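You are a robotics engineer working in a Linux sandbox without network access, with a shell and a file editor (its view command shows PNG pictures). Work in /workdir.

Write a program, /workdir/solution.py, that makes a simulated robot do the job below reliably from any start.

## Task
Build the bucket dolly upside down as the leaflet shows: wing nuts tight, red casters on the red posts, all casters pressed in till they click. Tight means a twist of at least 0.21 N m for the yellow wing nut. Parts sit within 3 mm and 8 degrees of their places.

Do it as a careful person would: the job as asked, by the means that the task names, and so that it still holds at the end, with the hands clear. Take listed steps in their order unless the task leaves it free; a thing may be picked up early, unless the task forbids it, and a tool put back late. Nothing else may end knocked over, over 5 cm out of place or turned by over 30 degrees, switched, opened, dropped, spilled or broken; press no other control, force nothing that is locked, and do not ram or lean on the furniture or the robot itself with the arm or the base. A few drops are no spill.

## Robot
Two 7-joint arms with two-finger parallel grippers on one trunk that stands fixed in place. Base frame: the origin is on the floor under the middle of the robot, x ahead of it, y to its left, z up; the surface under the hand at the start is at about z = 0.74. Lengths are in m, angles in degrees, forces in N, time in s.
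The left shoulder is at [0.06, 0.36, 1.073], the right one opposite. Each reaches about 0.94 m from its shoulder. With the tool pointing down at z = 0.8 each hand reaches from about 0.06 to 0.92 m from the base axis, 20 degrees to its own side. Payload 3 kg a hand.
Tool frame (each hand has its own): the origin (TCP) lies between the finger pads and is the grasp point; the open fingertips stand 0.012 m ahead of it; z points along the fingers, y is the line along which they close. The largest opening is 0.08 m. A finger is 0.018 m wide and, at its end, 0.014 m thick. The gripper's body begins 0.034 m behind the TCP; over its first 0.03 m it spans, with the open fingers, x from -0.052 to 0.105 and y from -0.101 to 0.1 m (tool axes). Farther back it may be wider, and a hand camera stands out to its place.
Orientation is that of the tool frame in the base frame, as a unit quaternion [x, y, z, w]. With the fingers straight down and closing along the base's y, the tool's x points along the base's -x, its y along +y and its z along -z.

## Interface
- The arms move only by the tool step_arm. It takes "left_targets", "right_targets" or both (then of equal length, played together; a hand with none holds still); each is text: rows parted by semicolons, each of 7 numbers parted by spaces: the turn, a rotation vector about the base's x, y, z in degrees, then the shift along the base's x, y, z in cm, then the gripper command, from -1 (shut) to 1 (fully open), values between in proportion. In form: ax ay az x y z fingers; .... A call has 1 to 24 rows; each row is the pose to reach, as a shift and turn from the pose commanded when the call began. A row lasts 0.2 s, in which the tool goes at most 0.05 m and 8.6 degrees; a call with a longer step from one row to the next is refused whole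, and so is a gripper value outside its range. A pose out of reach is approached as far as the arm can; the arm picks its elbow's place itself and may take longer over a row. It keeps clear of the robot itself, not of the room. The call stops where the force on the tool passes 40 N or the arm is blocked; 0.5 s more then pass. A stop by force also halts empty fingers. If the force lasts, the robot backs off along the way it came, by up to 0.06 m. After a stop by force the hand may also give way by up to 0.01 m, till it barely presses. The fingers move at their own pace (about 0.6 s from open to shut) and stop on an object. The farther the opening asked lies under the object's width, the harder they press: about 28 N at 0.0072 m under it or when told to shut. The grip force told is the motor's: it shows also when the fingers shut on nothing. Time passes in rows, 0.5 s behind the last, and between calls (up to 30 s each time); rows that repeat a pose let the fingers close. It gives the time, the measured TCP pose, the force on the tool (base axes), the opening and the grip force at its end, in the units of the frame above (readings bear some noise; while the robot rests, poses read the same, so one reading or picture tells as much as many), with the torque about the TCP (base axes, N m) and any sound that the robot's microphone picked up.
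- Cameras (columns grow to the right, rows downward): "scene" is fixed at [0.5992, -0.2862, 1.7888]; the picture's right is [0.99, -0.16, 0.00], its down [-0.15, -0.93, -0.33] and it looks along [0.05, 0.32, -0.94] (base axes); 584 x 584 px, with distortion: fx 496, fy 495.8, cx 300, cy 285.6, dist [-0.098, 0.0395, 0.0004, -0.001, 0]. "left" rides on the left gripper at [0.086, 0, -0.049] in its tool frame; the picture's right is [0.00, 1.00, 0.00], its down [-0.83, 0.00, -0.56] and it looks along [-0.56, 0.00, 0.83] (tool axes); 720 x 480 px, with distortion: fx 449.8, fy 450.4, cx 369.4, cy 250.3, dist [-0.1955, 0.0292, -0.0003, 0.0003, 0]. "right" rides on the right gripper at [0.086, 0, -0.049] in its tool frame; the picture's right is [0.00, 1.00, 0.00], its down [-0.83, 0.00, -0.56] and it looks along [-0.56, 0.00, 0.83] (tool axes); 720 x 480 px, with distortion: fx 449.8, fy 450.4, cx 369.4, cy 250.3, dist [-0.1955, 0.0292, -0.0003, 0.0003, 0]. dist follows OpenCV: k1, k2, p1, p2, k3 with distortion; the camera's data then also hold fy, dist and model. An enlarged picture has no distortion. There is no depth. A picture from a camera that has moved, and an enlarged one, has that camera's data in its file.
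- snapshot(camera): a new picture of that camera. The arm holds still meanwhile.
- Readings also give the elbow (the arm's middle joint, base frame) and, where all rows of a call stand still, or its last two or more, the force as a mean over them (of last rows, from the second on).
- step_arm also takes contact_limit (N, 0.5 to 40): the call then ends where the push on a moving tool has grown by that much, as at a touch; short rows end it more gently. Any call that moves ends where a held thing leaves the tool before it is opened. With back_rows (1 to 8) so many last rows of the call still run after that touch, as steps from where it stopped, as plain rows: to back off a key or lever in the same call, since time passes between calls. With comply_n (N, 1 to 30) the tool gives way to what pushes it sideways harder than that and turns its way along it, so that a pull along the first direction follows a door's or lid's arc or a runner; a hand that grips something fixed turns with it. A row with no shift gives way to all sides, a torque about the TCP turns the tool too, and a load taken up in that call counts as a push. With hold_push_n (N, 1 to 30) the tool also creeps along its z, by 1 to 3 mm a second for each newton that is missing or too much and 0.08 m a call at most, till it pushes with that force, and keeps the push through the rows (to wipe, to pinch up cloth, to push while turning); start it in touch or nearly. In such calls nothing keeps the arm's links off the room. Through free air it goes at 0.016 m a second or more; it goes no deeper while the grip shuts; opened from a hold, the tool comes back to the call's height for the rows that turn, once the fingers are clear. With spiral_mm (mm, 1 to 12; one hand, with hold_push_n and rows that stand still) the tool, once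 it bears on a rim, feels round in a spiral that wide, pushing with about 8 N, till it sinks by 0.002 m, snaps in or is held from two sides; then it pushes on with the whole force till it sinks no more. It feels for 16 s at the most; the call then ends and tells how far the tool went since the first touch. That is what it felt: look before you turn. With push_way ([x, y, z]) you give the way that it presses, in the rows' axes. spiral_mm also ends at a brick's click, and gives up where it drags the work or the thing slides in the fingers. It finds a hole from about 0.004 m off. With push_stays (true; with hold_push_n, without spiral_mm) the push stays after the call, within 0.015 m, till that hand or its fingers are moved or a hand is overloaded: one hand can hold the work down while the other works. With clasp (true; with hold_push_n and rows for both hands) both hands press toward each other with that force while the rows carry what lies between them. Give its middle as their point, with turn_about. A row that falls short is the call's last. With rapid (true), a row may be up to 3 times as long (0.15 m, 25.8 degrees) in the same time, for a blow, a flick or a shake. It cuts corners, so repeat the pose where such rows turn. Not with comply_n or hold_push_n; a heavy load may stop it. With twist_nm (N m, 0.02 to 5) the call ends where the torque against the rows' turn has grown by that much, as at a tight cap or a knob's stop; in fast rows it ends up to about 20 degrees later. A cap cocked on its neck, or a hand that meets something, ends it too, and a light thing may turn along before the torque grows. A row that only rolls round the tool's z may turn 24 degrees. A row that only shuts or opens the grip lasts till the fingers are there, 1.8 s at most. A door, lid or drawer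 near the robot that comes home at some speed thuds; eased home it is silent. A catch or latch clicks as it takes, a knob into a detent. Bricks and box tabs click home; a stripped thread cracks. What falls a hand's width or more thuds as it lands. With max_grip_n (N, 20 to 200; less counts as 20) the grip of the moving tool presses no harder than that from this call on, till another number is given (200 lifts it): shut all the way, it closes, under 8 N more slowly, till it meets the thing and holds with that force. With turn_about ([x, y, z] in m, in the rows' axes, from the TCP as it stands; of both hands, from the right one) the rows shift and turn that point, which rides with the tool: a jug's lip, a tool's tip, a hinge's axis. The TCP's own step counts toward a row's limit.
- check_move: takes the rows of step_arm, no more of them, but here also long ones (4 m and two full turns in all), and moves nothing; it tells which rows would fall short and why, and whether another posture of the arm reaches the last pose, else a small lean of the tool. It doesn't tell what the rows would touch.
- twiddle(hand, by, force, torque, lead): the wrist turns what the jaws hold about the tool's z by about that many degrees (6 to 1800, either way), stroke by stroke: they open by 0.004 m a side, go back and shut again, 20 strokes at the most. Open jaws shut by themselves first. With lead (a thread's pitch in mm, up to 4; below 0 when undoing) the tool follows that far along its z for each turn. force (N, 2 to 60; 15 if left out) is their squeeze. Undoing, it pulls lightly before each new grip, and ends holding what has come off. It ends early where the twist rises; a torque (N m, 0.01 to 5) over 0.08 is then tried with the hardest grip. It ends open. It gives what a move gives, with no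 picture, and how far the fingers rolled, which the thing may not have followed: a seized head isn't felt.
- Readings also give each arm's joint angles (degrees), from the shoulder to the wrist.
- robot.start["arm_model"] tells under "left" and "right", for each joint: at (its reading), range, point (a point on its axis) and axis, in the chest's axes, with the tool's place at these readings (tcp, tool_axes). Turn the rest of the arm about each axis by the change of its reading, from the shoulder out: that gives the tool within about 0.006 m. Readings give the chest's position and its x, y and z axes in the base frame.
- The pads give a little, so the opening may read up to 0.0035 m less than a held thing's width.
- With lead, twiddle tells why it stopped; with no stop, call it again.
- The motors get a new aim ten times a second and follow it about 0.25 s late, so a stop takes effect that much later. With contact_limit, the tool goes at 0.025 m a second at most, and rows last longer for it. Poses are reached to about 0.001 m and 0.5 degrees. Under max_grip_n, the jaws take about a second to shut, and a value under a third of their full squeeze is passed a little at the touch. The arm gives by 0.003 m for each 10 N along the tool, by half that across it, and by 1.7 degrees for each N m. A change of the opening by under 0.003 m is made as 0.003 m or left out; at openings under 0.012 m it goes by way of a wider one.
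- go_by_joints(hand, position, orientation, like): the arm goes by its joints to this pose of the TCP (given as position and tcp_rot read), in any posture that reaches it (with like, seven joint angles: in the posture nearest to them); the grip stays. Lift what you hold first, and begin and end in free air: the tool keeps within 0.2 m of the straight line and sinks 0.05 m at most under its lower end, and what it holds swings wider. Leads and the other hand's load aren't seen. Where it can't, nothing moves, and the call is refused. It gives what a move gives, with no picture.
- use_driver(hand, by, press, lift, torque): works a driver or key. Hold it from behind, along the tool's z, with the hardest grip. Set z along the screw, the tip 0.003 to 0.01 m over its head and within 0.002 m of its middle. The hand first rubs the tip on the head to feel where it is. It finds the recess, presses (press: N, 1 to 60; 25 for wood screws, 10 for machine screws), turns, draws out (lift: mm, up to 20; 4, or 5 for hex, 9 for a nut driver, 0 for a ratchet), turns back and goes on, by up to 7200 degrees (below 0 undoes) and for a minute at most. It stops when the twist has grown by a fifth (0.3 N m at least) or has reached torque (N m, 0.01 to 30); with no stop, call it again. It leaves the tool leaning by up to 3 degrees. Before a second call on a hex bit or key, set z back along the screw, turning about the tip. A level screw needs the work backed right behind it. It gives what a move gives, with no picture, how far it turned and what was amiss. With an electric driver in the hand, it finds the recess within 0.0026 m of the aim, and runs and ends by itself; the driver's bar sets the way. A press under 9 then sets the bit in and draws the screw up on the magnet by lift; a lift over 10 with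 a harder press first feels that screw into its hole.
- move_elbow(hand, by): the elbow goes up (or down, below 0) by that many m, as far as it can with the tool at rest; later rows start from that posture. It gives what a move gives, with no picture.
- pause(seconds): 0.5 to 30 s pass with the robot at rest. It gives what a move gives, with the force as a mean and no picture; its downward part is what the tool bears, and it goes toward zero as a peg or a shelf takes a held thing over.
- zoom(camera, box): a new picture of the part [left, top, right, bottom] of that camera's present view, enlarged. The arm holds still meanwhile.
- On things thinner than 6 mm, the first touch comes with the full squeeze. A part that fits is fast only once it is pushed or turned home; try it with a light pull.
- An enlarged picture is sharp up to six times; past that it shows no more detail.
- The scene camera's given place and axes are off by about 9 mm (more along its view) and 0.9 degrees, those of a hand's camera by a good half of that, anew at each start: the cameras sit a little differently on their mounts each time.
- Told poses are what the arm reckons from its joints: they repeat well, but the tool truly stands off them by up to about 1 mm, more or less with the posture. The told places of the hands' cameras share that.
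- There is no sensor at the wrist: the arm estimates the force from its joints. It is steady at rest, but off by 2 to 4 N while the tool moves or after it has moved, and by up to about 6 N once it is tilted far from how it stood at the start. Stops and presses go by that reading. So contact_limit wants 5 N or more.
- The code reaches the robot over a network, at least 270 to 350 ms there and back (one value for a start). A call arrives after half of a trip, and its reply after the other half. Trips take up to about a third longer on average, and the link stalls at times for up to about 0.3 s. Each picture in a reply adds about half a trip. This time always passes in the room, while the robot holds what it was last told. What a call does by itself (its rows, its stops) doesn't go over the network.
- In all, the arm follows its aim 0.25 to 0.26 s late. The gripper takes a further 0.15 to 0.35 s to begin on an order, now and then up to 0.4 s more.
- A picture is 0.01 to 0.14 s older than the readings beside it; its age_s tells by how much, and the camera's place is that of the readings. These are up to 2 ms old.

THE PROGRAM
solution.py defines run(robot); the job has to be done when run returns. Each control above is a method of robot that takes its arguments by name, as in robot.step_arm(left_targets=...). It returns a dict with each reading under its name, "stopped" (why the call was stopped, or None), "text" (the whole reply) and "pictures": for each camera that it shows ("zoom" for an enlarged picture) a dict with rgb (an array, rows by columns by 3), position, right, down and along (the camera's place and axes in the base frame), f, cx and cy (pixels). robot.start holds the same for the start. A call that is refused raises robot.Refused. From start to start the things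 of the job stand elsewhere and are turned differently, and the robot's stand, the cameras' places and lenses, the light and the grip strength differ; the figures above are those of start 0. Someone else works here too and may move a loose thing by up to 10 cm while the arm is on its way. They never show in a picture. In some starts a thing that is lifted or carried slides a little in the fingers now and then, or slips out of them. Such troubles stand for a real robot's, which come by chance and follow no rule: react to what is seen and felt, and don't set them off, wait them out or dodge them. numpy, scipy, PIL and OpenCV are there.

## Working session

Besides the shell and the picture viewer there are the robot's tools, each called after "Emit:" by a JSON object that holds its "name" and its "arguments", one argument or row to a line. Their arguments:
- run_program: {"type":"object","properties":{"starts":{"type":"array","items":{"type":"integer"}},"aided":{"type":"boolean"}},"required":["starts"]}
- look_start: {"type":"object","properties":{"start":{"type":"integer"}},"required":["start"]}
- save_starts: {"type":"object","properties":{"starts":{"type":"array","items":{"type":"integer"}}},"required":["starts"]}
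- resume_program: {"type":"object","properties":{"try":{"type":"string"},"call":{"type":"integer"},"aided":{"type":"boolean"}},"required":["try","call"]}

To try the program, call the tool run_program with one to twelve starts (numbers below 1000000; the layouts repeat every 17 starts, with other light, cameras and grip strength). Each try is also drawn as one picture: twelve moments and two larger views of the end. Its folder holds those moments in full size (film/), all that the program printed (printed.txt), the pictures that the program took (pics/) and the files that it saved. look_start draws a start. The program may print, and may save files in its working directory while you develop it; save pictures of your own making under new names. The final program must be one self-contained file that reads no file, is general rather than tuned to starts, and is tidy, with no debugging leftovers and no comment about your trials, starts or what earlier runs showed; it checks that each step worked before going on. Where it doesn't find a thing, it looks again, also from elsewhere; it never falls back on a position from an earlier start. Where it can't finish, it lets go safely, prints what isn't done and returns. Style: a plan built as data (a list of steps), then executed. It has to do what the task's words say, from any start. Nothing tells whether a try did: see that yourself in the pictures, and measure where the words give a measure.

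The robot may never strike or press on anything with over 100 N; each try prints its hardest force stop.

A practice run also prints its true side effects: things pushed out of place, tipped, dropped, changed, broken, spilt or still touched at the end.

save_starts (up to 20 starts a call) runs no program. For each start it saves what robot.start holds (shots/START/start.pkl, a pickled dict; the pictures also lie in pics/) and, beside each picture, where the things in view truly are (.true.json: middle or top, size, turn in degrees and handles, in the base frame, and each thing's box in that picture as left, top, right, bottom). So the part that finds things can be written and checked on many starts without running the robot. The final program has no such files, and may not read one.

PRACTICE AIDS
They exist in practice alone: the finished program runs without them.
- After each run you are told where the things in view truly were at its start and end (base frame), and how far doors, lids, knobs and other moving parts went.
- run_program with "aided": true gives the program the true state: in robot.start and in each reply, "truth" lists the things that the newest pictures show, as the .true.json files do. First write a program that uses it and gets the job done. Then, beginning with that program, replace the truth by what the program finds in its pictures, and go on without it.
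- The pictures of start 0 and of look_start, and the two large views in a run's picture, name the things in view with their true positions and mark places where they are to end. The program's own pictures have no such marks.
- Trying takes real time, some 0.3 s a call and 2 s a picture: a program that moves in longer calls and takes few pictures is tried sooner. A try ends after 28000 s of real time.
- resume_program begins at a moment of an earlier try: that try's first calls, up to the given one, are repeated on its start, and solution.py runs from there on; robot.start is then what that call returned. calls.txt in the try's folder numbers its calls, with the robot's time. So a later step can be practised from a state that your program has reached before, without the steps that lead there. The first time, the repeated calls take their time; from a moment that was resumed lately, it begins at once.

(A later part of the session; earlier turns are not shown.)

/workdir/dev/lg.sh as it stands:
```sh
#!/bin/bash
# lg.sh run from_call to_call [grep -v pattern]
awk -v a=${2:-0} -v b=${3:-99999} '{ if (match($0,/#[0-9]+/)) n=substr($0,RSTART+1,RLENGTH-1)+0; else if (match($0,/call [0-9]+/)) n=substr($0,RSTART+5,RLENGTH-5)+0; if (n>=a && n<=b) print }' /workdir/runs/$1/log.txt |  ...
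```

```bash
cd /workdir; W=200 dev/lg.sh 020_start5 0 999 "cl: 8.0}   p" | awk '/== stand/{d=1} {if(d || /TROUBLE|REFUSED|STOP/) print}' | grep -v "  seen" | sed 's/| base.*//'
```

```text
    #120 step l 5 {cl: 8.0} STOP 3 (left hand): the force on the tool changed by as much as was asked; the commanded pose now li  p [0.6877, -0.231, 0.8392] yaw -42.1 F [-0.5, 1.8, -2.3] Tz 0.01 w 0.0
== stand the casters in the sockets, red on red [call 124, t 319, real 761, cpu 100]
  pick grey caster c2.5 w30/39 r (0.602,-0.347,0.810) lean 0@63 tw -45 bend 26 sl 262 part [602.5, -338.0, 774.5] yaw -89.7 tilt 0.3 [1s]
  review base:0.77 caster t:0.81 grey cas:0.85 
  pick grey caster c0.8 w30/39 r (0.601,-0.346,0.811) lean 0@80 tw -44 bend 26 sl 263 part [601.5, -336.6, 774.6] yaw -90.1 tilt 0.2 [0s]
  grasped w 0.0304 f 29.0 joints [-7.0, 25.0, 8.0, 128.0, -8.0, 27.0, -83.0]
  place caster 2 c1.6 r (0.813,-0.141,0.850) lean 0@-130 tw -32 bend 63 sl 23 t0 [0s]
  held q 0.84 turn [-0.1, -0.2, -0.0] shift [-0.2, 0.1, -0.1] err [-0.5, 0.5, 1.3] t0 joints [10.0, 58.0, 12.0, 55.0, -11.0, 68.0, -73.0]
  review base:0.73 
  place caster 2 c0.8 r (0.813,-0.142,0.850) lean 0@-72 tw -32 bend 63 sl 23 t0 [0s]
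  review base:0.76 socket t:0.61 brace:0.87 grey cas:0.90 
  sits caster 2 True [0.2, -0.1, 1.3] yaw 90.1 tilt 0.0
== stand the casters in the sockets, red on red [call 140, t 360, real 857, cpu 107]
  pick red caster c8.3 w50/59 l (0.565,0.364,0.757) lean 40@-46 tw 72 bend 32 sl 281 part [601.3, 344.9, 754.0] yaw -136.6 tilt 90.4 [3s]
  review red cast:0.88 
  pick red caster c6.5 w50/59 l (0.565,0.363,0.757) lean 40@-46 tw 74 bend 32 sl 281 part [601.6, 344.4, 753.9] yaw -135.6 tilt 90.4 [0s]
  grasped w 0.0491 f 28.8 joints [-6.0, 30.0, 2.0, 132.0, 108.0, 31.0, 26.0]
  place caster 3 c5.2 l (0.765,0.025,0.853) lean 50@-57 tw -62 bend 24 sl 101 t0 [0s]
  held q 0.79 turn [0.5, 1.8, 0.5] shift [1.5, 0.2, -1.0] err [0.6, -1.9, 0.1] t0 joints [21.0, 43.0, 5.0, 90.0, 81.0, 22.0, -105.0]
  review base:0.69 caster t:0.62 red cast:0.23 grey cas:0.68 grey cas:0.54 
  place caster 3 c3.9 l (0.766,0.022,0.854) lean 52@-57 tw -65 bend 24 sl 99 t0 [0s]
  review base:0.56 caster t:0.62 red cast:0.31 grey cas:0.63 grey cas:0.49 red cast:0.87 
  sits caster 3 True [-0.1, 0.2, 1.8] yaw -149.0 tilt 0.2
== stand the casters in the sockets, red on red [call 156, t 402, real 966, cpu 121]
  pick grey caster c14.3 w10/19 r (0.829,-0.371,0.763) lean 1@-12 tw -33 bend 53 sl 32 part [832.4, -358.8, 758.9] yaw 166.9 tilt 90.0 [8s]
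  review base:0.74 caster t:0.81 grey cas:0.71 grey cas:0.86 
  pick grey caster c12.5 w10/19 r (0.827,-0.367,0.763) lean 0@-23 tw -31 bend 53 sl 33 part [830.8, -354.5, 759.2] yaw 165.1 tilt 90.0 [0s]
  grasped w 0.009 f 29.1 joints [-5.0, 65.0, 6.0, 62.0, -7.0, 53.0, -73.0]
  place a free spot c12.6 r (0.659,0.125,0.764) lean 1@-150 tw 54 bend 57 sl 25 t91 [0s]
  held q 0.68 turn [0.0, 0.5, 0.1] shift [0.1, 0.0, -0.3] err [-0.3, 0.5, -0.7] t91 joints [36.0, 65.0, 5.0, 59.0, -5.0, 57.0, 11.0]
  review socket t:0.91 
  place a free spot c10.9 r (0.660,0.125,0.764) lean 0@-153 tw 54 bend 56 sl 27 t91 [0s]
    #167 step r 1 {cl: 6}   p [0.6595, 0.125, 0.7641] yaw 30.3 F [0.6, 2.8, 0.5] Tz 0.14 w 0.009
  review base:0.73 socket t:0.91 nut:0.86 nut:0.85 nut:0.87 grey cas:0.81 
== stand the casters in the sockets, red on red [call 170, t 449, real 1069, cpu 136]
  pick grey caster c9.9 w50/59 l (0.698,0.163,0.762) lean 40@-130 tw 86 bend 75 sl 55 part [671.0, 131.5, 759.0] yaw 119.9 tilt 90.3 [4s]
  review socket t:0.84 nut:0.92 nut:0.88 grey cas:0.82 
  pick grey caster c8.0 w50/59 l (0.698,0.162,0.762) lean 40@-130 tw 86 bend 74 sl 57 part [671.1, 130.3, 758.4] yaw 120.0 tilt 89.9 [0s]
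  grasped w 0.0491 f 28.6 joints [-2.0, 61.0, 16.0, 74.0, 20.0, 70.0, 47.0]
  place caster 1 c6.2 l (0.700,-0.223,0.853) lean 53@-73 tw -20 bend 25 sl 34 t0 [0s]
  held q 0.80 turn [-0.1, 1.5, -0.3] shift [1.2, 0.2, -0.4] err [1.8, -0.7, 1.0] t1 joints [11.0, 71.0, 47.0, 71.0, -7.0, 11.0, -25.0]
  review caster t:0.67 red cast:0.57 grey cas:0.49 
  TROUBLE the base isn't where it was
== get clear [call 182, t 485, real 1173, cpu 144]
== stand the casters in the sockets, red on red [call 184, t 489, real 1181, cpu 144]
  place caster 5 c6.4 l (0.567,-0.136,0.853) lean 54@-73 tw -63 bend 26 sl 155 t0 [0s]
  held q 0.82 turn [-0.1, -0.1, 0.1] shift [-0.2, 0.1, 0.2] err [1.6, -1.4, 2.0] t1 joints [-7.0, 54.0, 53.0, 117.0, -7.0, -14.0, -24.0]
  review base:0.47 caster t:0.55 red cast:0.67 grey cas:0.64 
  place caster 5 c5.6 l (0.569,-0.140,0.853) lean 54@-73 tw -62 bend 26 sl 152 t0 [0s]
  review base:0.43 caster t:0.52 red cast:0.20 grey cas:0.19 grey cas:0.79 
  sits caster 5 True [0.4, -0.9, 2.7] yaw -152.2 tilt 0.1
== stand the casters in the sockets, red on red [call 192, t 505, real 1244, cpu 153]
  pick grey caster c15.1 w50/56 r (0.830,-0.436,0.764) lean 13@70 tw -84 bend 51 sl 34 part [798.8, -412.8, 760.7] yaw 35.0 tilt 102.0 [5s]
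  review base:0.76 caster t:0.76 red cast:0.78 grey cas:0.80 
  pick grey caster c14.2 w50/56 r (0.839,-0.426,0.763) lean 11@62 tw -89 bend 50 sl 30 part [798.3, -413.0, 758.0] yaw 59.2 tilt 98.9 [1s]
  grasped w 0.0491 f 28.7 joints [0.0, 67.0, -11.0, 60.0, 26.0, 52.0, -139.0]
  place a free spot c16.3 r (0.684,0.149,0.768) lean 9@-33 tw -60 bend 62 sl 4 t91 [0s]
  held q 0.87 turn [0.1, -0.1, 0.1] shift [-0.0, 0.0, 0.1] err [-0.4, -0.4, -0.4] t91 joints [46.0, 74.0, -12.0, 43.0, 3.0, 61.0, -108.0]
  review socket t:0.74 nut:0.91 
  place a free spot c14.6 r (0.684,0.150,0.768) lean 9@-34 tw -60 bend 63 sl 3 t91 [0s]
    #204 step r 1 {cl: 6}   p [0.6842, 0.1494, 0.7694] yaw 150.1 F [1.4, 2.8, -0.1] Tz 0.08 w 0.0491
  review socket t:0.88 nut:0.92 nut:0.90 nut:0.96 grey cas:0.77 
== stand the casters in the sockets, red on red [call 207, t 554, real 1359, cpu 163]
  pick grey caster c12.3 w50/59 l (0.679,0.152,0.763) lean 0@131 tw 44 bend 35 sl 144 part [642.8, 138.7, 759.0] yaw 90.1 tilt 90.2 [3s]
  review base:0.58 socket t:0.77 brace:0.81 nut:0.82 nut:0.83 grey cas:0.76 
  pick grey caster c10.5 w50/59 l (0.680,0.151,0.762) lean 0@-118 tw 43 bend 35 sl 143 part [643.9, 137.9, 758.2] yaw 89.8 tilt 90.2 [0s]
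  grasped w 0.0491 f 28.7 joints [12.0, 45.0, 7.0, 100.0, -8.0, 35.0, 3.0]
  place a free spot c10.5 l (0.599,0.332,0.760) lean 1@-180 tw 28 bend 22 sl 252 t91 [0s]
  held q 0.72 turn [0.6, -0.8, 1.5] shift [2.3, 0.6, -0.9] err [1.0, -0.8, -0.9] t91 joints [-3.0, 30.0, 6.0, 127.0, -6.0, 25.0, -12.0]
  review  
  place a free spot c9.8 l (0.601,0.332,0.758) lean 2@151 tw 31 bend 23 sl 248 t91 [0s]
    #219 step l 1 {cl: 6}   p [0.6006, 0.3312, 0.7594] yaw -18.4 F [-0.4, 2.7, -1.6] Tz -0.05 w 0.0491
  review socket t:0.57 nut:0.81 grey cas:0.78 
== stand the casters in the sockets, red on red [call 222, t 593, real 1462, cpu 170]
  pick grey caster c7.7 w50/59 l (0.602,0.333,0.757) lean 40@-179 tw 47 bend 81 sl 101 part [563.9, 319.1, 754.2] yaw 90.8 tilt 90.3 [0s]
  review grey cas:0.89 
  pick grey caster c7.0 w50/59 l (0.602,0.333,0.757) lean 40@-179 tw 48 bend 80 sl 105 part [563.3, 318.9, 753.8] yaw 91.2 tilt 89.7 [0s]
  grasped w 0.0491 f 28.9 joints [0.0, 50.0, 3.0, 89.0, 0.0, 80.0, 4.0]
  place caster 1 c6.2 l (0.702,-0.226,0.854) lean 50@-72 tw -37 bend 24 sl 31 t0 [0s]
  held q 0.84 turn [0.5, 0.4, 0.9] shift [0.7, 0.4, -0.2] err [1.2, -1.3, 1.3] t0 joints [15.0, 68.0, 41.0, 68.0, -4.0, 13.0, -47.0]
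  review caster t:0.68 red cast:0.60 
  TROUBLE the base isn't where it was
== get clear [call 233, t 616, real 1532, cpu 174]
== stand the casters in the sockets, red on red [call 235, t 619, real 1538, cpu 174]
  place caster 1 c6.3 l (0.690,-0.220,0.854) lean 50@-11 tw 134 bend 25 sl 40 t0 [0s]
  held q 0.84 turn [0.0, 1.9, 0.3] shift [0.9, 0.1, -0.3] err [0.6, 0.1, -2.2] t0 joints [71.0, 65.0, -40.0, 73.0, -6.0, 12.0, 57.0]
  review base:0.56 caster t:0.59 
  place caster 1 c5.3 l (0.690,-0.220,0.853) lean 52@-11 tw 138 bend 25 sl 41 t0 [0s]
  review base:0.62 caster t:0.57 grey cas:0.83 
  sits caster 1 True [-0.7, 0.4, 0.6] yaw -106.6 tilt 0.4
== stand the casters in the sockets, red on red [call 242, t 633, real 1589, cpu 179]
  pick red caster c14.7 w50/56 r (0.692,-0.431,0.764) lean 1@12 tw -19 bend 31 sl 165 part [655.2, -442.0, 755.6] yaw 86.6 tilt 89.1 [2s]
  review base:0.96 caster t:0.65 red cast:0.82 
  pick red caster c13.8 w50/56 r (0.691,-0.428,0.767) lean 0@120 tw -16 bend 33 sl 163 part [653.5, -437.0, 755.4] yaw 84.4 tilt 90.2 [1s]
  grasped w 0.0488 f 29.4 joints [24.0, 48.0, -32.0, 104.0, 38.0, 39.0, -84.0]
  place a free spot c11.4 r (0.833,-0.452,0.767) lean 1@-75 tw -126 bend 56 sl 23 t91 [0s]
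  held q 0.83 turn [-0.1, -0.1, -0.6] shift [0.7, 0.0, -0.6] err [-0.1, 1.0, 0.3] t91 joints [0.0, 66.0, -12.0, 58.0, 12.0, 57.0, -176.0]
  review  
  place a free spot c10.1 r (0.833,-0.452,0.766) lean 1@-69 tw -125 bend 56 sl 24 t91 [0s]
    #255 step r 1 {cl: 6}   p [0.8328, -0.451, 0.7671] yaw 164.7 F [-0.1, 1.1, 0.2] Tz 0.14 w 0.0488
  review caster t:0.69 red cast:0.84 
== stand the casters in the sockets, red on red [call 258, t 672, real 1694, cpu 184]
  pick red caster c7.7 w50/59 r (0.832,-0.449,0.758) lean 40@-75 tw -24 bend 51 sl 41 part [854.4, -482.9, 754.6] yaw -165.4 tilt 90.0 [0s]
    #259 step r 9 {} STOP 9 (right hand): the arm was blocked (forearm on something outside); the commanded pose is now t snap p [0.8222, -0.408, 0.8148] yaw 107.4 F [1.2, 3.4, 0.7] Tz -0.14 w 0.0589
  TROUBLE STOP 9 (right hand): the arm was blocked (forearm on something outside)
== get clear [call 259, t 676, real 1703, cpu 184]
== find the parts [call 261, t 679, real 1714, cpu 184]
== stand the casters in the sockets, red on red [call 267, t 691, real 1764, cpu 193]
  pick red caster c11.6 w50/59 r (0.832,-0.449,0.758) lean 42@-76 tw -23 bend 53 sl 38 part [854.4, -483.3, 755.9] yaw -166.1 tilt 91.7 [2s]
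  review red cast:0.90 
  pick red caster c9.1 w50/59 r (0.832,-0.449,0.758) lean 30@-56 tw -48 bend 33 sl 64 part [854.6, -482.8, 755.0] yaw -165.3 tilt 90.0 [0s]
  grasped w 0.0491 f 28.8 joints [-4.0, 61.0, -1.0, 76.0, -45.0, 32.0, -92.0]
  place caster 4 c8.5 r (0.595,-0.006,0.852) lean 62@142 tw -117 bend 86 sl 61 t0 [0s]
  held q 0.87 turn [-0.4, 1.4, -0.3] shift [-0.1, 0.0, -0.3] err [-0.2, -0.1, 0.1] t0 joints [-11.0, 60.0, 44.0, 79.0, 17.0, 84.0, -145.0]
  review  
  TROUBLE the base isn't where it was
== get clear [call 277, t 726, real 1847, cpu 197]
== stand the casters in the sockets, red on red [call 279, t 729, real 1856, cpu 197]
  place a free spot c12.7 r (0.561,0.322,0.760) lean 30@35 tw -97 bend 24 sl 24 t91 [2s]
  held q 0.87 turn [0.0, -0.2, -0.0] shift [-0.4, 0.0, 0.4] err [-1.0, 0.0, -0.2] t90 joints [50.0, 70.0, 7.0, 58.0, -34.0, 26.0, -137.0]
  review nut:0.93 
  place a free spot c11.1 r (0.561,0.322,0.760) lean 30@35 tw -97 bend 24 sl 24 t91 [0s]
    #283 step r 1 {cl: 6}   p [0.5614, 0.3223, 0.7612] yaw -144.9 F [1.8, 0.3, -1.6] Tz 0.13 w 0.0491
  review nut:0.90 red cast:0.94 
== stand the casters in the sockets, red on red [call 286, t 743, real 1902, cpu 200]
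  pick red caster c7.6 w50/59 r (0.560,0.323,0.758) lean 40@15 tw -54 bend 31 sl 19 part [593.8, 345.7, 754.4] yaw -74.7 tilt 89.9 [0s]
  review red cast:0.89 
  pick red caster c7.0 w50/59 r (0.560,0.323,0.758) lean 40@15 tw -54 bend 31 sl 19 part [594.1, 345.4, 754.7] yaw -74.7 tilt 90.1 [0s]
  grasped w 0.0495 f 28.8 joints [63.0, 75.0, -13.0, 55.0, -37.0, 27.0, -103.0]
  place caster 4 c6.0 r (0.585,0.010,0.853) lean 50@63 tw -92 bend 24 sl 207 t0 [0s]
  held q 0.88 turn [1.7, -5.5, 0.5] shift [-1.7, -0.4, 0.2] err [0.2, 0.6, 1.9] t0 joints [5.0, 29.0, 34.0, 116.0, 110.0, 11.0, -141.0]
  review base:0.85 socket t:0.69 brace:0.70 nut:0.74 nut:0.71 nut:0.28 
  place caster 4 c4.0 r (0.585,0.011,0.853) lean 44@66 tw -76 bend 21 sl 208 t0 [0s]
    #297 step r 6 {cl: 8.0} STOP 3 (right hand): the force on the tool changed by as much as was asked; the commanded pose now l  p [0.5857, 0.0108, 0.8806] yaw 64.2 F [0.8, 0.1, -1.7] Tz 0.19 w 0.049
    #298 step r 6 {cl: 8.0} STOP 3 (right hand): the force on the tool changed by as much as was asked; the commanded pose now l  p [0.5858, 0.0109, 0.8805] yaw 64.3 F [0.5, 0.2, -1.7] Tz 0.17 w 0.049
  TROUBLE the red caster doesn't go into its place
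stopped
end [call 298, t 772, real 1996, cpu 204]
```

```bash
cd /workdir; ls; wc -l src/*; ls runs | tail -30; cat dev/build.sh; cat dev/wrap.py
```

```text
dev
log.txt
pics
runs
shots
solution.py
src
start0
    99 src/a_geom.py
   135 src/b_shape.py
   202 src/c_parts.py
    94 src/d_view.py
   127 src/e_fit.py
   127 src/f_search.py
   204 src/g_arm.py
   311 src/h_world.py
   384 src/i_plan.py
   542 src/j_job.py
  2225 total
002_start13
003_start0
003_start1
003_start11
003_start3
004_start0
005_start1
006_start1
007_start1
008_start1
009_start1
010_start1
011_start1
012_start1
013_start1
014_start10
014_start14
014_start2
014_start5
014_start7
014_start8
015_start3
016_start3
017_start1
017_start8
018_start8
019_start1
019_start8
020_start5
020_start8
#!/bin/bash
# usage: build.sh [RESUME state] [STOP step prefix] [max troubles] [verbose]
cd /workdir; (cat src/[a-j]_*.py; echo; echo "RESUME, STOP, MAX_TROUBLES, VERBOSE = '$1', '$2', ${3:-4}, ${4:-0}"; echo "SKIP = [k for k in '$SKIP'.split(',') if k]"; cat dev/wrap.py) > solution.py; OMP_NUM_THREADS=1 python -c "import solution" && echo built


# ======== dev wrapper
import pickle, time, os, sys, traceback
_T0 = time.time(); _LOG = open("log.txt", "a")
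def log(*a):
    _LOG.write(" ".join(str(x) for x in a) + "\n"); _LOG.flush()
def _d(T): return f"{(T[:3,3]*1000).round(1).tolist()} yaw {heading(T[:3,0]):.1f} tilt {tilt(T):.1f}"
def _td(a, T):
    y, l = yaw_and_lean(T); p = a.posture(T)
    return f"{a.name[0]} ({T[0,3]:.3f},{T[1,3]:.3f},{T[2,3]:.3f}) lean {length(l):.0f}@{heading(l):.0f} tw {p.twist:.0f} bend {p.bend:.0f} sl {p.slack*1e3:.0f}"
class _Robot:
    def __init__(s, r, n): s.r, s.n, s.Refused, s.start, s.t, s.truth, s.pic = r, n, r.Refused, dict(r.start), 0, None, 0
    def __getattr__(s, name):
        def call(**k):
            s.n += 1
            try: out = getattr(s.r, name)(**k)
            except s.r.Refused as e: log(f"    #{s.n} {name} REFUSED {e}"); raise
            s.t = out.get("time_s", s.t); s.truth = out.get("truth") or s.truth
            h = next((h for h in ("left", "right") if h + "_targets" in k), k.get("hand"))
            if h:
                o = {a: b for a, b in k.items() if "targets" not in a and a not in("position", "orientation")}
                if o or out.get("stopped") or out.get("heard") or VERBOSE:
                    log(f"    #{s.n} {name[:4]} {h[0]} {k.get(h+'_targets','').count(';')+1} {o} {(out.get('stopped') or '')[:110]} {out.get('heard') or ''} p {out[h+'_position']} yaw {yaw_and_lean(pose(Rotation.from_quat(out[h+'_tcp_rot']).as_matrix()))[0]:.1f} F {out[h+'_ft_force']} Tz {out[h+'_ft_torque'][2]} w {out[h+'_width']}")
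                if "out of reach" in out["text"] or "spiral_mm" in k: log("      TEXT", out["text"][:500].replace("\n", " | "))
            if out.get("pictures"): log(f"    #{s.n} {name} {k}")
            return out
        return call
def _err(job, kind, at):
    T = job.robot.truth
    if not T: return ""
    c = apply(at, SHAPES[kind].middle); T = [t for t in T if t["name"].endswith(kind)]
    if not T: return ""
    t = min(T, key=lambda t: length(t["centre"] - c)); return f"err {((c - t['centre'])*1e3).round(1).tolist()} t{t['tilt']}"
def _hook(cls, name, after):
    f = getattr(cls, name)
    def g(self, *a, **k):
        t = time.process_time(); r = f(self, *a, **k); after(self, a, r, time.process_time() - t); return r
    setattr(cls, name, g)
_pick = lambda s, a, r, t: log(f"  pick {r.thing.kind} c{r.cost:.1f} w{(r.width or 0)*1e3:.0f}/{r.opening*1e3:.0f} {_td(r.arm, r.tool)} part {_d(r.thing.at)} [{t:.0f}s]")
for _n in ("choose_pick", "choose_handle", "choose_touch"): _hook(Planner, _n, _pick)
_hook(Planner, "choose_place", lambda s, a, r, t: log(f"  place {r.target.seat.name} c{r.cost:.1f} {_td(a[0].arm, r.tool)} t{tilt(r.target.at):.0f} [{t:.0f}s]"))
_hook(Planner, "base_shift", lambda s, a, r, t: log("  shift", r))
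_hook(Planner, "turning_room", lambda s, a, r, t: log("  room", r[0].name, round(r[1]), round(r[2])))
_hook(Planner, "route", lambda s, a, r, t: r is None and log("  NO ROUTE", _td(a[0], a[0].pose), _td(a[0], a[1])))
_hook(World, "review", lambda s, a, r, t: log("  review", " ".join(f"{k.kind[:8]}:{q:.2f}" for k, q in r.items()), "| base", _d(s.base.at), f"[{t:.0f}s]"))
_hook(World, "seek", lambda s, a, r, t: a[2] and log("  seek", a[0], a[2], [(p.core * 1e3).round().tolist() + [round(tilt(p.at))] for p in r], f"[{t:.0f}s]"))
_hook(World, "look_in_seat", lambda s, a, r, t: a[0] in s.built and log("  found in seat", a[0].name, _d(s.built[a[0]].on_base)))
_hook(World, "sits", lambda s, a, r, t: log("  sits", a[0].name, r, _d(inverse(s.base.at @ a[0].at) @ a[1])))
def _insp(s, a, r, t):
    v = a[0].last_view; s.world.block_view(v, r.core, r.shape.radius, s.hand(a[0]))
    log(f"  seen {r.kind} q {likeness(r.shape, r.at, v):.2f} {_d(r.at)} {_err(s, r.kind, r.at)} hand yaw {yaw_and_lean(a[0].pose)[0]:.1f}"); _snap(s, v, [(r.shape, r.at), (s.world.base.shape, s.world.base.at)])
_hook(Job, "inspect", _insp)
_hook(Arm, "look", lambda s, a, r, t: setattr(s, "last_view", r))
_hook(Job, "calibrate", lambda s, a, r, t: log("  mount", six_of(a[0][0].camera.mount).round(4), _d(s.world.base.at)))
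_hook(Job, "grasp", lambda s, a, r, t: log(f"  grasped w {a[0].arm.width} f {a[0].arm.squeeze} joints {a[0].arm.joints.round().tolist()}"))
_sl = Job.settle_load
def _sl2(s, v):
    l = s.load; b = l.within; _sl(s, v); at = l.arm.pose @ l.within; d = six_of(l.within @ inverse(b)); v.blockers = l.arm.fingers()
    log(f"  held q {likeness(SHAPES[l.kind], at, v):.2f} turn {np.degrees(d[:3]).round(1).tolist()} shift {((l.within-b)[:3,3]*1e3).round(1).tolist()} {_err(s, l.kind, at)} joints {l.arm.joints.round().tolist()}"); _snap(s, v, [(SHAPES[l.kind], at)])
Job.settle_load = _sl2
def _snap(job, v, items):
    im = v.rgb[:, :, ::-1].copy(); os.makedirs("ov", exist_ok=True)
    for sh, at in items:
        px = v.pixels(apply(at, sh.points[sh.seen_edges(apply(inverse(at), v.eye))[0]]))
        for p in px[v.inside(px)]: cv2.circle(im, (int(p[0] * 16), int(p[1] * 16)), 8, (0, 255, 0), -1, cv2.LINE_AA, 4)
    cv2.imwrite(f"ov/{job.robot.n:04}.jpg", im)
def _state(job):
    w, name = job.world, lambda x: x.name if isinstance(x, (Seat, Arm, Camera)) else x
    return dict(n=job.robot.n, done=[name(x) for x in job.done], mounts=[c.mount for c in (job.arms[0].camera, job.arms[1].camera, job.scene)],
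                arms=[{k: v for k, v in vars(a).items() if k not in ("robot", "camera", "last_view", "parking")} for a in job.arms],
                base=w.base and w.base.at, trays=[(t.kind, t.at) for t in w.trays], loose=[(t.kind, t.at) for t in w.loose],
                built=[(s.name, t.on_base) for s, t in w.built.items()], maps=w.ground is not None and (np.packbits(w.table), np.packbits(w.bulky), np.float16(w.ground - TABLE)),
                load=job.load and (job.load.arm.name, job.load.kind, job.load.within, job.load.width))
def _restore(job, s):
    w = job.world; names = {x.name: x for x in SEATS + job.arms + [job.scene]}
    job.done |= {names.get(x, x) for x in s["done"]}
    for c, m in zip((job.arms[0].camera, job.arms[1].camera, job.scene), s["mounts"]): c.mount = m
    for a, v in zip(job.arms, s["arms"]): vars(a).update(v)
    w.base = Thing("base", s["base"]); w.trays = [Thing(*t) for t in s["trays"]]; w.loose = [Thing(*t) for t in s["loose"]]
    for n, at in s["built"]: w.built[names[n]] = Seated(names[n].kind, w.base.at @ at, w.base)
    w.table, w.bulky = (np.unpackbits(m)[:np.prod(ROOM.size)].reshape(ROOM.size) for m in s["maps"][:2]); w.ground = np.float32(s["maps"][2]) + np.float32(TABLE)
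    if s["load"]: job.load = Load(names[s["load"][0]], *s["load"][1:])
_plan, _attempt, _run, _JOB = make_plan, attempt, run, []
def make_plan(job):
    _JOB.append(job)
    if RESUME: _restore(job, RESUME)
    return [s for s in _plan(job) if not any(s.name.startswith(k) for k in SKIP)]
class _Stop(BaseException): pass
def attempt(robot, name, action, *a):
    import gzip
    job = _JOB[0]; os.makedirs("st", exist_ok=True); pickle.dump(_state(job), gzip.open(f"st/{robot.n}.gz", "wb", 1))
    if (STOP and name.startswith(STOP)) or len(_TROUBLES) > MAX_TROUBLES: raise _Stop
    log(f"== {name} [call {robot.n}, t {robot.t:.0f}, real {time.time()-_T0:.0f}, cpu {time.process_time():.0f}]")
    def act(*a):
        try: action(*a)
        except (Trouble, robot.Refused) as e: log("  TROUBLE", e); _TROUBLES.append(e); raise
    return _attempt(robot, name, act, *a)
_TROUBLES = []
def run(robot):
    global RESUME
    import gzip
    if RESUME: RESUME = pickle.load(gzip.open("/workdir/runs/" + RESUME))
    r = _Robot(robot, RESUME["n"] if RESUME else 0)
    if RESUME:
        for h in ("left", "right"): r.start.update({f"{h}_{k}": v for k, v in dict(tcp_rot=[0,1,0,0], position=[.6,0,1], width=.08, gripper_force=0, ft_force=[0,0,0]).items()}, **{h + "_joint angles": [0]*7})
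    try: _run(r)
    except _Stop: log("stopped")
    except Exception: log(traceback.format_exc()); raise
    log(f"end [call {r.n}, t {r.t:.0f}, real {time.time()-_T0:.0f}, cpu {time.process_time():.0f}]")
```

```bash
cd /workdir; cat src/a_*.py src/b_*.py
```

```text
"""Builds the bucket dolly: brace, wing nuts, caster sockets and casters on the upturned base."""
import functools
import itertools
from collections import Counter, namedtuple
from dataclasses import dataclass

import cv2
import numpy as np
from scipy import ndimage, optimize
from scipy.spatial.transform import Rotation

MM = 1e-3
X, Y, Z = np.eye(3)


# ---------------------------------------------------------------- poses (4 x 4 matrices)

def pose(rotation=None, position=(0, 0, 0)):
    out = np.eye(4)
    if rotation is not None:
        out[:3, :3] = rotation
    out[:3, 3] = position
    return out


def turn(axis, degrees):
    return Rotation.from_rotvec(np.asarray(axis, float) * degrees, degrees=True).as_matrix()


def spin(axis, degrees):
    return pose(turn(axis, degrees))


def shift(x=0.0, y=0.0, z=0.0):
    return pose(None, (x, y, z))


def inverse(p):
    return pose(p[:3, :3].T, -p[:3, :3].T @ p[:3, 3])


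def apply(p, points):
    return np.asarray(points) @ p[:3, :3].T + p[:3, 3]


def small_motion(six):
    """The pose for a rotation vector (radians) followed by a shift."""
    return pose(Rotation.from_rotvec(six[:3]).as_matrix(), six[3:])


def six_of(p):
    return np.r_[Rotation.from_matrix(p[:3, :3]).as_rotvec(), p[:3, 3]]


def unit(v):
    v = np.asarray(v, float)
    return v / np.maximum(np.linalg.norm(v, axis=-1, keepdims=True), 1e-12)


def length(v):
    return float(np.linalg.norm(v))


def angle_between(a, b):
    return float(np.degrees(np.arccos(np.clip(unit(a) @ unit(b), -1, 1))))


def turn_between(a, b):
    """Degrees from one pose's orientation to another's."""
    return float(np.degrees(np.arccos(np.clip((np.sum(a[:3, :3] * b[:3, :3]) - 1) / 2, -1, 1))))


def aligning(a, b):
    """The smallest rotation that takes direction a to direction b."""
    axis = np.cross(a, b)
    if length(axis) < 1e-9:
        axis = np.cross(a, X if abs(a[0]) < 0.9 else Y)
    return turn(unit(axis), angle_between(a, b))


def heading(v):
    return float(np.degrees(np.arctan2(v[1], v[0])))


def toward(degrees):
    return turn(Z, degrees)[:, 0]


def wrapped(degrees, period=360.0):
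    return (degrees + period / 2) % period - period / 2


def blend(a, b, share):
    rotation = Rotation.from_matrix(b[:3, :3] @ a[:3, :3].T).as_rotvec() * share
    return pose(Rotation.from_rotvec(rotation).as_matrix() @ a[:3, :3], a[:3, 3] + share * (b[:3, 3] - a[:3, 3]))


def tilt(p):
    return angle_between(p[:3, 2], Z)

# ---------------------------------------------------------------- shapes made of convex solids

COLOURS = ("grey", "white", "red", "blue", "yellow", "teal")


class Solid:
    """A convex solid, given as a stack of polygons in mm. A bore only lends its rims as edges."""

    def __init__(self, rings, colour, at=None, bore=False):
        rings = np.asarray(rings, float) * MM
        self.rings = rings if at is None else apply(at, rings)
        self.colour, self.bore = COLOURS.index(colour), bore
        v = self.rings
        onward = np.roll(v, -1, axis=1) - v
        self.sides = unit(np.cross(onward[:-1] + onward[1:], v[1:] - v[:-1]))
        self.axis = unit(np.cross(onward[0, 0], onward[0, 1]))
        self.normals = np.vstack([self.sides.reshape(-1, 3), -self.axis, self.axis])
        self.offsets = np.sum(self.normals * np.vstack([v[:-1].reshape(-1, 3), v[0, 0], v[-1, 0]]), axis=1)

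    def edges(self):
        """Both ends of each edge and the normals of the two faces that meet there."""
        v, cap = self.rings, np.tile(self.axis, (1, self.rings.shape[1], 1))
        if self.bore:
            return [a.reshape(-1, 3) for a in (v[-1], np.roll(v[-1], -1, axis=0), cap, cap)]
        faces = np.vstack([-cap, self.sides, cap])
        around = v, np.roll(v, -1, axis=1), faces[:-1], faces[1:]
        upward = v[:-1], v[1:], self.sides, np.roll(self.sides, 1, axis=1)
        return [np.vstack([a.reshape(-1, 3), b.reshape(-1, 3)]) for a, b in zip(around, upward)]


def lathe(profile, colour, at=None, sides=28, bore=False):
    """A turned solid from (radius, height) pairs, bottom first."""
    a = np.arange(sides) * 2 * np.pi / sides
    swell = 2 / (1 + np.cos(np.pi / sides))
    return Solid([np.c_[swell * r * np.cos(a), swell * r * np.sin(a), np.full(sides, h)] for r, h in profile],
                 colour, at, bore)


def bore(radius, height, colour, at=None):
    return lathe([(radius, height - 1), (radius, height)], colour, at, bore=True)


def prism(polygon, low, high, colour, at=None):
    """A counterclockwise polygon drawn out along z."""
    return Solid([[(x, y, h) for x, y in polygon] for h in (low, high)], colour, at)


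def block(xs, ys, zs, colour, at=None):
    return prism([(xs[0], ys[0]), (xs[1], ys[0]), (xs[1], ys[1]), (xs[0], ys[1])], *zs, colour, at)


def sphere_points(count):
    z = 1 - (2 * np.arange(count) + 1) / count
    around = np.arange(count) * np.pi * (3 - np.sqrt(5))
    return np.c_[np.sqrt(1 - z * z) * np.cos(around), np.sqrt(1 - z * z) * np.sin(around), z]


def evenly(items, count):
    return items[np.linspace(0, len(items) - 1, count).round().astype(int)]


SIGHT_LINES = sphere_points(300)
Sight = namedtuple("Sight", "edge along face colour")


class Shape:
    """A union of convex solids, with points strewn along its edges. The first solid is its core."""

    def __init__(self, solids, spacing):
        self.solids = [s for s in solids if not s.bore]
        self.core = solids[0].rings.mean(axis=(0, 1))
        self.sights = {}
        self.normals = np.vstack([s.normals for s in self.solids])
        self.offsets = np.concatenate([s.offsets for s in self.solids])
        self.firsts = np.cumsum([0] + [len(s.offsets) for s in self.solids[:-1]])
        self.corners = np.vstack([s.rings.reshape(-1, 3) for s in self.solids])
        self.middle = (self.corners.min(axis=0) + self.corners.max(axis=0)) / 2
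        self.radius = np.linalg.norm(self.corners - self.middle, axis=1).max()
        per_solid = [s.edges() for s in solids]
        a, b, left, right = (np.vstack(column) for column in zip(*per_solid))
        owner = np.concatenate([np.full(len(e[0]), i) for i, e in enumerate(per_solid)])
        counts = np.maximum(1, np.round(np.linalg.norm(b - a, axis=1) / (spacing * MM))).astype(int)
        edge = np.repeat(np.arange(len(a)), counts)
        share = np.concatenate([(np.arange(n) + 0.5) / n for n in counts])
        points = a[edge] + share[:, None] * (b - a)[edge]
        rim = np.array([s.bore for s in solids])[owner[edge]]
        sharp = np.sum(left[edge] * right[edge], axis=1) < 0.85
        across, out = 0.3 * MM * unit(left - right)[edge], 0.3 * MM * unit(left + right)[edge]
        flush = sharp & ((self.depth(points + across) > 0) | (self.depth(points - across) > 0))
        keep = rim | ~((flush & (self.depth(points + out) < 0)) | (self.depth(points) > 0.1 * MM))
        self.edge, self.share = edge[keep], share[keep]
        self.points, self.rim, self.sharp = points[keep], rim[keep], sharp[keep]
        self.along, self.left, self.right = unit(b - a)[self.edge], left[self.edge], right[self.edge]
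        self.colour = np.array([s.colour for s in solids])[owner[self.edge]]

    def depth(self, points):
        """How far each point lies inside the shape (below zero: outside)."""
        return np.minimum.reduceat(self.offsets - points @ self.normals.T, self.firsts, axis=1).max(axis=1)

    def cast(self, origins, ways, swell=0.0):
        """After what share of its way each ray meets each solid (infinite where it doesn't)."""
        rate = ways @ self.normals.T
        t = (self.offsets + swell - origins @ self.normals.T) / np.where(np.abs(rate) < 1e-12, 1e-12, rate)
        enter = np.maximum.reduceat(np.where(rate <= -1e-12, t, 0.0), self.firsts, axis=1).clip(0)
        leave = np.minimum.reduceat(np.where(rate > -1e-12, t, np.inf), self.firsts, axis=1)
        return np.where(leave > enter, enter, np.inf)

    def hides(self, points, eye, swell=-0.15 * MM):
        """Whether the shape lies between each point and the eye."""
        return (self.cast(points, eye - points, swell) < 1).any(axis=1)

    def seen_edges(self, eye):
        """The edge points in sight, and for outline points the direction that leads off the shape."""
        look = eye - self.points
        left, right = np.sum(self.left * look, axis=1) > 0, np.sum(self.right * look, axis=1) > 0
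        index = np.flatnonzero((left != right) | (left & (self.sharp | self.rim)))
        lift = np.where(self.rim[index], 1.5 * MM, 0.0)[:, None] * self.left[index]
        index = index[~self.hides(self.points[index] + lift, eye)]
        return index, (left != right)[index, None] * unit(self.left[index] + self.right[index])

    def sight(self, line):
        """A few edge and face points that show from afar along one of SIGHT_LINES."""
        if line not in self.sights:
            way = SIGHT_LINES[line]
            index = evenly(self.seen_edges(self.middle + way)[0], 72)
            frame = aligning(Z, way)
            flat = (self.corners - self.middle) @ frame
            lattice = itertools.product(*(np.linspace(flat[:, k].min(), flat[:, k].max(), 16)[1:-1] for k in (0, 1)), [1])
            origins = self.middle + np.array(list(lattice)) @ frame.T
            t = self.cast(origins, np.tile(-way, (len(origins), 1)))
            hit = evenly(np.flatnonzero(t.min(axis=1) < 2), 28)
            self.sights[line] = Sight(self.points[index], self.along[index], origins[hit] - t[hit].min(axis=1)[:, None] * way,
                                      np.array([self.solids[k].colour for k in t[hit].argmin(axis=1)]))
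        return self.sights[line]
```

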